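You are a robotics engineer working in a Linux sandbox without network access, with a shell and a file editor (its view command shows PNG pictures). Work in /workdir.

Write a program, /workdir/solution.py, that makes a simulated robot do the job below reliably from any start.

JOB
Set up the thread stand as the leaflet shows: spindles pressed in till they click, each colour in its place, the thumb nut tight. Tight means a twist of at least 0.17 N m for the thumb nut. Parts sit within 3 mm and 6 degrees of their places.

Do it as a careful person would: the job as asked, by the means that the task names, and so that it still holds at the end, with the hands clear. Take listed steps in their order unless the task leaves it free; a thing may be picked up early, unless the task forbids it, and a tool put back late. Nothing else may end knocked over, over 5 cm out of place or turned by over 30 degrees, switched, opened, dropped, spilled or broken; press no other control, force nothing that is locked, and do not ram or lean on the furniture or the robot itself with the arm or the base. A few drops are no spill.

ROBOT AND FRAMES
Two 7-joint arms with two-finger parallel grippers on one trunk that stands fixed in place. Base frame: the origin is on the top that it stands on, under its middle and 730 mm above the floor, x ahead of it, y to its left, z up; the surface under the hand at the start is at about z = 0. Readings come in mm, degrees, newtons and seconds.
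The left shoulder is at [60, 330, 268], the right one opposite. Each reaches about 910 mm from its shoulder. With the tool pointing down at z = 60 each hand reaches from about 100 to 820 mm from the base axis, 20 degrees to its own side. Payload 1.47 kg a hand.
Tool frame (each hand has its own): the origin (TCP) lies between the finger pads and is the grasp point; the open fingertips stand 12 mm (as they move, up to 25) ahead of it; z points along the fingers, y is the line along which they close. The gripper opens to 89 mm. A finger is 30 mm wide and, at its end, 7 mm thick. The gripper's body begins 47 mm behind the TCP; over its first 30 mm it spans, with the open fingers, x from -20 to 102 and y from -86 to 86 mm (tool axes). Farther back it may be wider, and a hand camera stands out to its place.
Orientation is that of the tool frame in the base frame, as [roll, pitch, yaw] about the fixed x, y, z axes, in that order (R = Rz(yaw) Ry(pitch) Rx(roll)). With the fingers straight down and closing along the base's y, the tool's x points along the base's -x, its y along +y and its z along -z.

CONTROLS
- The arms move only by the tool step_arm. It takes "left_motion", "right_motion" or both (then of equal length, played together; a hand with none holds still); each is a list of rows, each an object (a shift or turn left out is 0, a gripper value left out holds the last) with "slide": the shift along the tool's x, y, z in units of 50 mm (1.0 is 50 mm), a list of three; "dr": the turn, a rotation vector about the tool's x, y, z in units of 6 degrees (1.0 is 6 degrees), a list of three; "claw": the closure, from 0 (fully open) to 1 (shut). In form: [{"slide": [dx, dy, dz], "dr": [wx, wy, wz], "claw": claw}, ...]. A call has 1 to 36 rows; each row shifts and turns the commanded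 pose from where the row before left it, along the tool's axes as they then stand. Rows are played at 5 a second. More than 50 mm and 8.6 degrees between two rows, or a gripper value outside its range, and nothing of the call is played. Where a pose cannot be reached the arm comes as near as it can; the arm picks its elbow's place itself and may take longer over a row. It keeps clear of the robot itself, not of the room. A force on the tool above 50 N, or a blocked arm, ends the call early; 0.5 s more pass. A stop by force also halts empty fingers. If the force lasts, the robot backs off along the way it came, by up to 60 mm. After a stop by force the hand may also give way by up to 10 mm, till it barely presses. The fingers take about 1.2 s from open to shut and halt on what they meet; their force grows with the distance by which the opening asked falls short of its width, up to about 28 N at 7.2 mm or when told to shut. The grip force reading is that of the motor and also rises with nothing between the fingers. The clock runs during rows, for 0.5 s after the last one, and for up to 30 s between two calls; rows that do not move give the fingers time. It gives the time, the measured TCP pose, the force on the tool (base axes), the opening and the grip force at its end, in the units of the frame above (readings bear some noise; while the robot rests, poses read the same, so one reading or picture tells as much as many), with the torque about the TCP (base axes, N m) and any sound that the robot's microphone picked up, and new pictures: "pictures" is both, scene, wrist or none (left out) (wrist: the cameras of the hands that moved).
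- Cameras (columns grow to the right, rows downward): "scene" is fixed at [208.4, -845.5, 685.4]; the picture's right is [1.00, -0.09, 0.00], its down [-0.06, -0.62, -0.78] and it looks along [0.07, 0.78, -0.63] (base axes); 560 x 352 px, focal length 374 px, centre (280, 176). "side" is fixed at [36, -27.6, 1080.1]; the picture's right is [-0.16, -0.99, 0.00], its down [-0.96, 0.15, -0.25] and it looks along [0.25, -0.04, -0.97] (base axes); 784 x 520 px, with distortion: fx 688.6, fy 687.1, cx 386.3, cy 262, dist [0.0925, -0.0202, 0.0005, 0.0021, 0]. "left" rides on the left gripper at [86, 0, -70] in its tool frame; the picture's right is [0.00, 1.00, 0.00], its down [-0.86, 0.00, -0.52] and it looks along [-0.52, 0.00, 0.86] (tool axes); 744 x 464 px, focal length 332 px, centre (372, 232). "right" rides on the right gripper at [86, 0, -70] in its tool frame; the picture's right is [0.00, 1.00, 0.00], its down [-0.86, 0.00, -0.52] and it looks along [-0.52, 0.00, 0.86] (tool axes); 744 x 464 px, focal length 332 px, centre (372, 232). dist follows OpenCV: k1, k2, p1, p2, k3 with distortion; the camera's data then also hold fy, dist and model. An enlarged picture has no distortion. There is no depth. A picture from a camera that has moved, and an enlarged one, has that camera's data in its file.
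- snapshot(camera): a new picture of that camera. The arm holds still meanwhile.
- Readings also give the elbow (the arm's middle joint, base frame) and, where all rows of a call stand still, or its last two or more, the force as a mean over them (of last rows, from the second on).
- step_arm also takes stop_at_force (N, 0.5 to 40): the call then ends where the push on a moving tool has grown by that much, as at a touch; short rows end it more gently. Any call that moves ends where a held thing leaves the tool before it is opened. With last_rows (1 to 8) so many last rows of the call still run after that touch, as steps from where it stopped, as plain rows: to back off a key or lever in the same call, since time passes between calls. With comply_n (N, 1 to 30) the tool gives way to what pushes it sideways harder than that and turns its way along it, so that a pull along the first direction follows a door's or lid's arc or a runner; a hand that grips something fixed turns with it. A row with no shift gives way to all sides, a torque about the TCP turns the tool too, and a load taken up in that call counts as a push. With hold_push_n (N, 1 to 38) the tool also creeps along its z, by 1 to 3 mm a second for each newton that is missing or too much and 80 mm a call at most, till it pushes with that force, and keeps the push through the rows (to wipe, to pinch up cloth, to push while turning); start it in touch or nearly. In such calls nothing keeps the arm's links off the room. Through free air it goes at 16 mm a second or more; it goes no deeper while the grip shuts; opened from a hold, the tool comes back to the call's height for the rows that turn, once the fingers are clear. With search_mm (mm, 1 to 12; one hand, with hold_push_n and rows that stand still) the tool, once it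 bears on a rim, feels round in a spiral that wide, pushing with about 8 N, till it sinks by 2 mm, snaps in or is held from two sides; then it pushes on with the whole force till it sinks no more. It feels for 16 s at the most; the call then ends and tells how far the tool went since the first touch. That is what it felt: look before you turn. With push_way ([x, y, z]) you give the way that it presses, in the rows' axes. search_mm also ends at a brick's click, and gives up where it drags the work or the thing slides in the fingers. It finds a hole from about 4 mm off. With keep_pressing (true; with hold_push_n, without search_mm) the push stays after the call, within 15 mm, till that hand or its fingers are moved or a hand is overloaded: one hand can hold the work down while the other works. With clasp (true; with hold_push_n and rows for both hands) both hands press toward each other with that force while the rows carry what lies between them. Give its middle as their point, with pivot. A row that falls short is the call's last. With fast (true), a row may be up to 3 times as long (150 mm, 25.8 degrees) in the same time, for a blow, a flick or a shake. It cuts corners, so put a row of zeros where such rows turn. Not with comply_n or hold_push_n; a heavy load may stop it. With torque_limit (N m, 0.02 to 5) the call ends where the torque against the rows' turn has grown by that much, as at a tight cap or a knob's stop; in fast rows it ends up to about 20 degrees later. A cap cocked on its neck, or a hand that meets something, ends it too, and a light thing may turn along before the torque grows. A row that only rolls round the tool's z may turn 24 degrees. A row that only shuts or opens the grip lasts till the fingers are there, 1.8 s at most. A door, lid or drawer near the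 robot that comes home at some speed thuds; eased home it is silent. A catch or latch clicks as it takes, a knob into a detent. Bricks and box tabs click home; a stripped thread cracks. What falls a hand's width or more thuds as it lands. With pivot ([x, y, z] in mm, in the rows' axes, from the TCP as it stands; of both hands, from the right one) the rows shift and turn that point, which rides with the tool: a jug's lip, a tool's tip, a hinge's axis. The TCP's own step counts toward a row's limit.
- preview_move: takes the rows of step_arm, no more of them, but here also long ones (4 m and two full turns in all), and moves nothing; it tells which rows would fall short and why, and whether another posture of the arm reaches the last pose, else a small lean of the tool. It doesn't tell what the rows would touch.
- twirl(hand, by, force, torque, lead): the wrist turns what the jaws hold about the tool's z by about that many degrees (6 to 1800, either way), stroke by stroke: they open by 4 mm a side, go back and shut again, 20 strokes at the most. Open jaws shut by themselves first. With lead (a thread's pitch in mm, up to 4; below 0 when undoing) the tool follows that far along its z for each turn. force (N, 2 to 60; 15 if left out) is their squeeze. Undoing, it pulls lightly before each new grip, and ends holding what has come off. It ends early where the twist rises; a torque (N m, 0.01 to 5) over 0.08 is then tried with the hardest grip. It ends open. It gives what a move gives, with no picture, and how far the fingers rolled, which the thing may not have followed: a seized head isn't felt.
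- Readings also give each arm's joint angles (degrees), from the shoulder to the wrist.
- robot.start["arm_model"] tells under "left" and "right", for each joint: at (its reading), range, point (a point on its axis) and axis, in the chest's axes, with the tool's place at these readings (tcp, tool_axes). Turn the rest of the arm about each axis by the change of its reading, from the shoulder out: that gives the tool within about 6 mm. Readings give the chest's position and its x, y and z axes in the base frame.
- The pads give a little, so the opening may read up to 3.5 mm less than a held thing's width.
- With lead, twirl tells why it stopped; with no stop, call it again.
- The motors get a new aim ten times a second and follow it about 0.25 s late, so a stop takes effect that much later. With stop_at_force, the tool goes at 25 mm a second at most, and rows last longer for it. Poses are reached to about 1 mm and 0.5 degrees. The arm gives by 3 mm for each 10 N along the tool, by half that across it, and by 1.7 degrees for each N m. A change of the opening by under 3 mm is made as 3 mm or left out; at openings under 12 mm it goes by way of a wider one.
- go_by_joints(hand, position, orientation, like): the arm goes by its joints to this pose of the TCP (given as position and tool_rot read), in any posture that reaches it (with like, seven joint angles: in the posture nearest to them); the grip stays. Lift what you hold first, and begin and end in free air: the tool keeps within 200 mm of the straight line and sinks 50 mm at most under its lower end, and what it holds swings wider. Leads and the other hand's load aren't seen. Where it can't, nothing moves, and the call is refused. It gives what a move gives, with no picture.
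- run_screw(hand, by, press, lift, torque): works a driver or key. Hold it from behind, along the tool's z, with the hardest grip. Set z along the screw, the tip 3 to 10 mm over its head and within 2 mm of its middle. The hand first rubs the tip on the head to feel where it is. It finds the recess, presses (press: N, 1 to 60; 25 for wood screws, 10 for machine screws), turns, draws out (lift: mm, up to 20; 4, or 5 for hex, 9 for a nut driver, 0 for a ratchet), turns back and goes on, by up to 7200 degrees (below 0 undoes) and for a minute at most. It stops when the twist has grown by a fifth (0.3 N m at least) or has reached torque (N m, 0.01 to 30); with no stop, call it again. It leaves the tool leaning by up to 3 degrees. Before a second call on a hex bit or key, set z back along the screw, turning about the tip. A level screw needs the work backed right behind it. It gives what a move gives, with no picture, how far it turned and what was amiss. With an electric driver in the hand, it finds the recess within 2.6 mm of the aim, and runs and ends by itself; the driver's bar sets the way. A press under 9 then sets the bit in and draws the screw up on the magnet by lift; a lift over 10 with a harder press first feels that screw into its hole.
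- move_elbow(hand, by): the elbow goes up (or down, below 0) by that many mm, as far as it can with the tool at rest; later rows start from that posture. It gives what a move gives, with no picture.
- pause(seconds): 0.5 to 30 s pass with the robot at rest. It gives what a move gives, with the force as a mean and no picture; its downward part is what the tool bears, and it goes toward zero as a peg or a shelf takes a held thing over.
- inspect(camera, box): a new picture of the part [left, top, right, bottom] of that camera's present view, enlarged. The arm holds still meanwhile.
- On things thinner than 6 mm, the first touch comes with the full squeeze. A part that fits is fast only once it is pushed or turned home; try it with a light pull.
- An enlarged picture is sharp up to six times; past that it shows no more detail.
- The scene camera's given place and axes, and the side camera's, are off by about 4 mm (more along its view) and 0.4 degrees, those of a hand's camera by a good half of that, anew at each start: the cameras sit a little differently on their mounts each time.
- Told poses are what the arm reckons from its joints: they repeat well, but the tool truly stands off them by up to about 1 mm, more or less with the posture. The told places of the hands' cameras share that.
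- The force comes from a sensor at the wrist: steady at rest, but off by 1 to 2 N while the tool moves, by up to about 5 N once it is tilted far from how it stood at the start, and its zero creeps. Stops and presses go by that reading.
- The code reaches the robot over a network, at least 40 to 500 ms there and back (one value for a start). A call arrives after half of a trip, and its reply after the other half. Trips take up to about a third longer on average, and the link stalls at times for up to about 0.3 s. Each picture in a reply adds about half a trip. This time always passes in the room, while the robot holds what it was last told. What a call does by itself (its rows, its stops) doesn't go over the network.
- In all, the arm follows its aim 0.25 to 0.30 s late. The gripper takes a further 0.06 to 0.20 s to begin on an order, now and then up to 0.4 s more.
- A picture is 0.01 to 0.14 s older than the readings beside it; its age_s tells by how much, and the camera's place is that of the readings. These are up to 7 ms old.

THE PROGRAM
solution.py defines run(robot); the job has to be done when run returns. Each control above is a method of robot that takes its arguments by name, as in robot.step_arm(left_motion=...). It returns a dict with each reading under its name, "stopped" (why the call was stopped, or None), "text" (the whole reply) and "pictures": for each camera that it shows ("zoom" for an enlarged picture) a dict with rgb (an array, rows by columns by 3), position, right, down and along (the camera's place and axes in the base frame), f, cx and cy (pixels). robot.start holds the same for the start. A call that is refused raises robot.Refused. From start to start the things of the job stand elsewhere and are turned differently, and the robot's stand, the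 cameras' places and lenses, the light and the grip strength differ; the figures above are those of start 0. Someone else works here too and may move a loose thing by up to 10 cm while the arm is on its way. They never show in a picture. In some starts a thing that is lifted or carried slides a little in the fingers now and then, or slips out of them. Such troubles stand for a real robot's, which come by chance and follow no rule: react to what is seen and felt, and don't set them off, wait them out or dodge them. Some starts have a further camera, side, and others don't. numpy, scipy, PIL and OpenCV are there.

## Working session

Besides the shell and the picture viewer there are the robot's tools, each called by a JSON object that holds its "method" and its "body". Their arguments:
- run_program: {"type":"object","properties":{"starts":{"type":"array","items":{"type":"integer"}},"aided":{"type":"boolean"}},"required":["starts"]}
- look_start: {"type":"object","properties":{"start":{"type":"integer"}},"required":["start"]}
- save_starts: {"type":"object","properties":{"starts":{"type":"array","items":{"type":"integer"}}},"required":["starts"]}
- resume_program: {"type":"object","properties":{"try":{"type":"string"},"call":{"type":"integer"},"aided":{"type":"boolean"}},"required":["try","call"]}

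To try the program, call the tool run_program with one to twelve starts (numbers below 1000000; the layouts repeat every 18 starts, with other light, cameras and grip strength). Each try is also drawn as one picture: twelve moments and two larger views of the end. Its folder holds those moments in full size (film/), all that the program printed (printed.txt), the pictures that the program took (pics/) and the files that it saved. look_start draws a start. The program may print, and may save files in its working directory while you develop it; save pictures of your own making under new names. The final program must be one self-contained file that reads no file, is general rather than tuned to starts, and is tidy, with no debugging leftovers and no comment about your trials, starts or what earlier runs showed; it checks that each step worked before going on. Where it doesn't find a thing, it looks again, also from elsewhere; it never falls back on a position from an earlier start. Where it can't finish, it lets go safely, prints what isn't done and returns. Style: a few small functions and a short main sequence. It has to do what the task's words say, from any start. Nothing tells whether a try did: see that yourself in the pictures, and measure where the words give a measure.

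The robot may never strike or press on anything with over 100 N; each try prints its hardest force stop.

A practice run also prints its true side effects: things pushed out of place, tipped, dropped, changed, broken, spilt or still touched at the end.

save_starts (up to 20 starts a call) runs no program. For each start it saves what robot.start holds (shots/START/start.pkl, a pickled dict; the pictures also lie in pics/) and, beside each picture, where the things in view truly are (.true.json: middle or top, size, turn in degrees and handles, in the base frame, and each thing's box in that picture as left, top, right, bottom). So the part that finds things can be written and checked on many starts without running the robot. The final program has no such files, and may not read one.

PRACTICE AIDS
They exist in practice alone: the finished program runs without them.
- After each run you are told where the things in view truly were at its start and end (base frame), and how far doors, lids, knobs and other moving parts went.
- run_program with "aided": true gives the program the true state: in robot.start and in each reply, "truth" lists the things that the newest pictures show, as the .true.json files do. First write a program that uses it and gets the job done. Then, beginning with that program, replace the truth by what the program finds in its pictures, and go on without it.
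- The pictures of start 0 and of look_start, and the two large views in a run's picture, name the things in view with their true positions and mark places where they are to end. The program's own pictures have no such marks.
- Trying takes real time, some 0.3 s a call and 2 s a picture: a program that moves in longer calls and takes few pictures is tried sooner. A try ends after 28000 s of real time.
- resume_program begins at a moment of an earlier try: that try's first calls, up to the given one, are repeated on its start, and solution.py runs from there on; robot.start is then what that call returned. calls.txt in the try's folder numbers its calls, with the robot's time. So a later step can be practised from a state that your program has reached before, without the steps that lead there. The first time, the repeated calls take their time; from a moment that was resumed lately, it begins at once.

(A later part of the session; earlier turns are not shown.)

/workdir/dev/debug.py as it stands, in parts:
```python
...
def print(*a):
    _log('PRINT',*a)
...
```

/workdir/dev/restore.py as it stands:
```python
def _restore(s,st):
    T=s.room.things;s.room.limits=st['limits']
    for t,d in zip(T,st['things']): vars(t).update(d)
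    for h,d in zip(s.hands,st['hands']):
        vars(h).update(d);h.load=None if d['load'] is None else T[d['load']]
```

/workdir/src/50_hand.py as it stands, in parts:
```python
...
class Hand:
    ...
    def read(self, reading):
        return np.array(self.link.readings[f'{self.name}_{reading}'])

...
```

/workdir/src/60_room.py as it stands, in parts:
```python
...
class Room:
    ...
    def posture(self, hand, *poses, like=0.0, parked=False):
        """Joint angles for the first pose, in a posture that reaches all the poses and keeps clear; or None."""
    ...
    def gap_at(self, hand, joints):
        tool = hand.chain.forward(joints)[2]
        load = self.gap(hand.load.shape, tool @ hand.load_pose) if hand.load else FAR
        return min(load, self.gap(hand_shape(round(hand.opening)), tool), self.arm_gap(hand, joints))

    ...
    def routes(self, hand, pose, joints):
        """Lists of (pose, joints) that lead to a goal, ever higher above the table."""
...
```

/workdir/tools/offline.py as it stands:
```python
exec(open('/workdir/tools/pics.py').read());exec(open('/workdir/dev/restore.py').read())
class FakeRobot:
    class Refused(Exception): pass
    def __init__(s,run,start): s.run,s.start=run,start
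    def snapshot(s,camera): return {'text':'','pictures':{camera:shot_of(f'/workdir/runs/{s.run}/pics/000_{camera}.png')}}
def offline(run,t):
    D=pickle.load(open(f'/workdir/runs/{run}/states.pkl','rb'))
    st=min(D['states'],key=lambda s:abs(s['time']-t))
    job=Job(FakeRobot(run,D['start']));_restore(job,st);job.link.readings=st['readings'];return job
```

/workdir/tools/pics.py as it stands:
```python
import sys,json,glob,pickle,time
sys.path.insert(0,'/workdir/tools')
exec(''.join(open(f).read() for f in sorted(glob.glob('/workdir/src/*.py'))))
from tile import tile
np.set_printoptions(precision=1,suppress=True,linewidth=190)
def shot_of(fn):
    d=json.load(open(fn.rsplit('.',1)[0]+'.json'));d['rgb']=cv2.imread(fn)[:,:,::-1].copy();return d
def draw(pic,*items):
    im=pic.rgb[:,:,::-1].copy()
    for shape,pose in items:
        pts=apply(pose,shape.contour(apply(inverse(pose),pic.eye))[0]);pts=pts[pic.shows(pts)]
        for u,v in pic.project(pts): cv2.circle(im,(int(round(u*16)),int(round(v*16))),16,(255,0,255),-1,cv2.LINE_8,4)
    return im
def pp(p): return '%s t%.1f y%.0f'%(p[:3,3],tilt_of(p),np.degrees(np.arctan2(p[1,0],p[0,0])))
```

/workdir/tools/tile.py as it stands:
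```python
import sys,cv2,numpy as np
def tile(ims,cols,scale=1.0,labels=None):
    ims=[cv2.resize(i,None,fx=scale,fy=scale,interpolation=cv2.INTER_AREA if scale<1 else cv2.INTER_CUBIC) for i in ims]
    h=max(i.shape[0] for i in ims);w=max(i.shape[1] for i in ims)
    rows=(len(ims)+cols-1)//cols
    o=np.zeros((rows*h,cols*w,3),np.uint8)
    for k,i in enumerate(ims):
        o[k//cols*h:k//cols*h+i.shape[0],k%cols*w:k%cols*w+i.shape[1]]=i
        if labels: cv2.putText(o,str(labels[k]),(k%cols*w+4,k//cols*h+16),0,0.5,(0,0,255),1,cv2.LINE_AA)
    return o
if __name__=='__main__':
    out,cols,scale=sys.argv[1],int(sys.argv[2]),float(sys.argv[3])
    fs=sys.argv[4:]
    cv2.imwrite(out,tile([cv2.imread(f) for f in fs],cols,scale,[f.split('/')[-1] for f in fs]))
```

```bash
cd /workdir && tail -32 runs/011_start26/log.txt | head -22 | cut -c1-200; grep -v "no free way" runs/011_start39/log.txt | tail -26 | head -15 | cut -c1-170; grep -B12 "fingers missed" runs/011_start39/log.txt | cut -c1-170
```

```text
2068.2   fit 309 MAST ag 0.62 [309.1  65.1  27.1] t0.1 y-86 moved [ 0.1  0.3 -0.3] turned [-0.  -0.   0.6]
2068.2  confirm mast True [309.1  65.1  27.1] t0.1 y-86
2069.7    step_arm left 1  [309.4  64.7 258.5] F [ 0.2 -0.5  0.2] T [0.1, 0.04, 0.03] o 19.80  
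2073.7    step_arm left 17 {'stop_at_force': 5} [308.7  65.1 194. ] F [ 0.1 -0.3  0.1] T [0.07, 0.02, 0.02] o 19.80  
2075.2    step_arm left 1  [309.6  64.5 193.8] F [ 0.  -0.3  0. ] T [0.09, 0.01, 0.02] o 12.20  
2077.1    step_arm left 6  [309.7  64.7 238.9] F [ 0.2 -0.4 -0.8] T [0.08, 0.04, 0.02] o 12.20  
2078.1    go_by_joints left 0  [309.9  63.8 231.8] F [-0.2 -0.2 -0.8] T [0.06, -0.03, 0.02] o 12.20 [ 47. -21.   0. 132.  -0.  70. -39.] 
2079.2   fit 310 MAST ag 0.53 [310.   63.1  65.2] t0.7 y-87 moved [ 0.9 -1.6 -0.6] turned [-0.8 -0.3  0. ]
2079.2   fit 311 STAND ag 0.79 [311.7  23.8  -0.6] t0.3 y4 moved [-0.   0.1  0.1] turned [ 0.  -0.  -0.1]
2081.2    step_arm left 2  [309.2  63.4 224.9] F [ 0.3 -0.5 -0.5] T [0.1, 0.05, 0.02] o 12.20  
2082.3    step_arm left 2  [309.8  63.1 220.8] F [ 0.2 -1.5  0.6] T [-0.06, 0.0, 0.03] o 12.20  
2085.3    step_arm left 13 {'stop_at_force': 6} [309.7  62.6 193.7] F [ 0.2 -0.8  0.8] T [0.08, 0.02, 0.02] o 12.20  stopped in row 12 (left hand): FORCE
2086.5    step_arm left 4 {'stop_at_force': 6} [309.3  62.7 193.7] F [ 0.6 -0.8  0.5] T [0.03, -0.05, 0.02] o 12.20  stopped in row 3 (left hand): FORCE
2087.8    step_arm left 4 {'stop_at_force': 6} [309.3  62.6 193.7] F [ 0.4 -0.7  0.3] T [0.03, -0.09, 0.02] o 12.20  stopped in row 3 (left hand): FORCE
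2089.0    step_arm left 4 {'stop_at_force': 6} [309.4  62.3 193.7] F [ 0.4 -0.6  0.6] T [0.06, -0.01, 0.0] o 12.20  stopped in row 3 (left hand): FORCE
2089.0 PRINT mast height 6.92
2090.1    step_arm left 1  [308.7  62.9 193.8] F [-0.1 -0.7  0.3] T [0.12, -0.02, 0.01] o 19.80  
2092.2    step_arm left 7  [308.7  63.6 272.9] F [-0.1 -0.4  0. ] T [0.09, 0.0, 0.01] o 19.80  
2093.3   fit 312 MAST ag 0.61 [309.2  65.2  26. ] t0.3 y-86 moved [-0.3  1.  -0.5] turned [0.2 0.1 0.4]
2093.3  confirm mast True [309.2  65.2  26. ] t0.3 y-86
2093.3 Traceback (most recent call last):
  File "solution.py", line 1509, in _
1210.6    step_arm left 25 {'stop_at_force': 6} [ 265.3 -163.4  155.3] F [-0.7  0.4 -0.6] T [0.11, -0.09, -0.01] o 27.30  head pan, tilt: [-6.6, 60.6] | stopped in row 3 
1212.9    step_arm left 7  [ 264.7 -163.6  180.2] F [-0.8 -0.3 -1.6] T [0.16, -0.12, -0.02] o 27.30  head pan, tilt: [-6.6, 60.6]
1214.2   fit 164 HOLDER ag 0.44 [ 270.  -149.5  137.5] t7.1 y-111 moved [ 0.6  1.5 -0. ] turned [ 1.8 -0.7 -0. ]
1214.2   fit 165 STAND ag 0.87 [323.8 -94.8   0.5] t0.1 y37 moved [-0.3  0.   0. ] turned [0. 0. 0.]
1217.2    step_arm left 3  [ 265.2 -163.   165.9] F [-0.4 -0.1 -1.3] T [0.12, -0.07, 0.01] o 27.30  head pan, tilt: [-6.6, 60.6]
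1219.3    step_arm left 32 {'stop_at_force': 6} [ 265.1 -163.2  155.3] F [-0.5  0.  -0.6] T [0.14, -0.07, 0.01] o 27.30  head pan, tilt: [-6.6, 60.6] | stopped in row 7 (
1220.8    step_arm left 28 {'stop_at_force': 6} [ 265.1 -163.2  155.2] F [-0.4  0.3 -0.6] T [0.13, -0.07, 0.01] o 27.30  head pan, tilt: [-6.6, 60.6] | stopped in row 3 (
1222.1    step_arm left 28 {'stop_at_force': 6} [ 265.2 -163.2  155.2] F [-0.5  0.2 -0.5] T [0.16, -0.08, 0.01] o 27.30  head pan, tilt: [-6.6, 60.6] | stopped in row 3 (
1223.5    step_arm left 28 {'stop_at_force': 6} [ 265.2 -163.2  155.2] F [-0.6  0.4 -0.5] T [0.14, -0.1, 0.0] o 27.30  head pan, tilt: [-6.6, 60.6] | stopped in row 3 (le
1223.5 PRINT left cone holder height 78.30
1225.0    step_arm left 1  [ 265.2 -163.2  155.1] F [-0.5 -0.2 -1. ] T [0.11, -0.07, 0.0] o 35.90  head pan, tilt: [-6.6, 60.6]
1227.6    step_arm left 9  [ 264.9 -162.8  258.2] F [-0.6 -0.2 -1.3] T [0.14, -0.09, -0.01] o 35.90  head pan, tilt: [-6.6, 60.6]
1228.9   fit 166 HOLDER ag 0.15 [ 271.5 -149.6  111.2] t6.9 y-111 moved [ 1.3 -0.6 -1. ] turned [-0.3 -0.2 -0. ]
1228.9  confirm left cone holder False 
1228.9 Traceback (most recent call last):
 671.1  confirm left spindle True [ 333.9 -249.3    3.5] t73.6 y-166
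 671.1 PRINT left spindle offset [ -12.4 -118.4  -16.2] [-66.   32.8   6.3]
 671.1 PLAN left spindle [ 333.9 -249.3    3.5] t73.6 y-166 7.6s right pitch 90 [-75.   -0.   23.3] w 8 costs 1.19 0.88 [ 10. -14.   0. 164.  29.  36.  61.]
 691.9    step_arm right 1  [ 321.9 -114.3  187.5] F [-0.1  0.4  0.2] T [-0.05, -0.04, 0.0] o 16.10  head pan, tilt: [-6.6, 60.6]
 694.4    go_by_joints right 0  [ 332.  -241.5   62. ] F [-0.2  0.2  0.2] T [-0.02, -0.04, 0.0] o 16.10 [ 10. -14.   0. 164.  29.  36.  61.] head pan, tilt: [-6.6, 60.6]
 695.6   fit 110 SPINDLE ag 0.63 [ 309.3 -155.4   32.9] t108.4 y106 moved [0.  1.2 1.2] turned [1.8 0.8 0.3]
 695.6  confirm left spindle True [ 310.1 -158.6   35. ] t108.4 y106
 697.9    step_arm right 1  [ 332.2 -239.5   48.5] F [0.  0.6 0.7] T [-0.1, -0.03, 0.02] o 16.10  head pan, tilt: [-6.6, 60.6]
 699.6    step_arm right 4 {'stop_at_force': 5} [ 330.9 -234.7   33.5] F [-0.4  0.2  0.5] T [-0.03, -0.08, -0.01] o 16.10  head pan, tilt: [-6.6, 60.6]
 701.4    step_arm right 1  [ 332.3 -234.9   36.1] F [ 0.1 -0.4  6. ] T [-0.07, -0.05, 0.0] o 0.00  head pan, tilt: [-6.6, 60.6]
 703.3    step_arm right 1  [ 332.2 -234.9   36.4] F [-0.3  0.4  0.5] T [-0.06, -0.06, 0.0] o 16.10  head pan, tilt: [-6.6, 60.6]
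 704.6    step_arm right 2  [ 331.7 -244.    60.8] F [-0.3  0.5  0.6] T [-0.08, -0.06, 0.0] o 16.10  head pan, tilt: [-6.6, 60.6]
 704.6 PRINT the fingers missed the left spindle
```

```bash
cd /workdir && cat > dev/t6.py <<'E'
exec(open('/workdir/tools/offline.py').read())
job=offline('011_start39',1229);room=job.room;h=job.hands[0]
print(h.joints,pp(h.pose),room.gap_at(h,h.joints),room.limits,room.posture(h,h.park),h.park_joints,room.gap_at(h,h.park_joints))
j=room.posture(h,h.park)
for route in list(room.routes(h,h.park,j))[:8]:
    stops=[h.joints]+[s for _,s in route]
    print([np.round([room.gap_at(h,a+(b-a)*k/8) for k in range(9)]).tolist() for a,b in zip(stops,stops[1:])])
E
python dev/t6.py
```

```text
[ 68.4  36.7  12.5  61.6 -23.4 109.2 -32.7] [ 265.  -162.8  258.5] t149.0 y-111 -21.71024226757163 [670.9 474.9] [ -0.  -45.9   0.  141.1   0.   72.8  -0. ] [ -0.  -45.9   0.  141.1   0.   72.8  -0. ] 23.00130108515782
[[-22.0, -19.0, 30.0, 30.0, 30.0, 26.0, 7.0, 7.0, 23.0]]
[[-22.0, -20.0, 30.0, 30.0, 30.0, 26.0, 7.0, 7.0, 23.0], [23.0, 23.0, 23.0, 23.0, 23.0, 23.0, 23.0, 23.0, 23.0]]
[[-22.0, -20.0, 30.0, 30.0, 30.0, 26.0, 7.0, 7.0, 23.0], [23.0, 23.0, 23.0, 23.0, 23.0, 23.0, 23.0, 23.0, 23.0]]
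[[-22.0, -20.0, 30.0, 30.0, 30.0, 26.0, 7.0, 7.0, 23.0], [23.0, 23.0, 23.0, 23.0, 23.0, 23.0, 23.0, 23.0, 23.0], [23.0, 23.0, 23.0, 23.0, 23.0, 23.0, 23.0, 23.0, 23.0]]
[[-22.0, -23.0, 30.0, 30.0, 30.0, 28.0, 9.0, 8.0, 23.0], [23.0, 23.0, 23.0, 23.0, 23.0, 23.0, 23.0, 23.0, 23.0]]
[[-22.0, -23.0, 30.0, 30.0, 30.0, 28.0, 9.0, 8.0, 23.0], [23.0, 23.0, 23.0, 23.0, 23.0, 23.0, 23.0, 23.0, 23.0]]
[[-22.0, -23.0, 30.0, 30.0, 30.0, 28.0, 9.0, 8.0, 23.0], [23.0, 23.0, 23.0, 23.0, 23.0, 23.0, 23.0, 23.0, 23.0], [23.0, 23.0, 23.0, 23.0, 23.0, 23.0, 23.0, 23.0, 23.0]]
[[-22.0, -25.0, 30.0, 30.0, 30.0, 30.0, 12.0, 9.0, 23.0], [23.0, 23.0, 23.0, 23.0, 23.0, 23.0, 23.0, 23.0, 23.0]]
```

```bash
cd /workdir && ls runs/009_start26 | grep -E "MAST|BAR" | head -14; python tools/tile.py view/a.png 3 0.7 runs/009_start26/f026* runs/009_start26/f028* runs/009_start26/f035* runs/011_start26/f310* runs/011_start26/f312* runs/011_start39/f110*
```

```text
f011_BAR_0.jpg
f068_MAST_0.jpg
f069_MAST_0.jpg
f071_MAST_0.jpg
f072_BAR_0.jpg
f073_BAR_0.jpg
f074_MAST_0.jpg
f074_MAST_1.jpg
f076_BAR_0.jpg
f077_MAST_0.jpg
f077_MAST_1.jpg
f079_BAR_0.jpg
f080_MAST_0.jpg
f080_MAST_1.jpg
```

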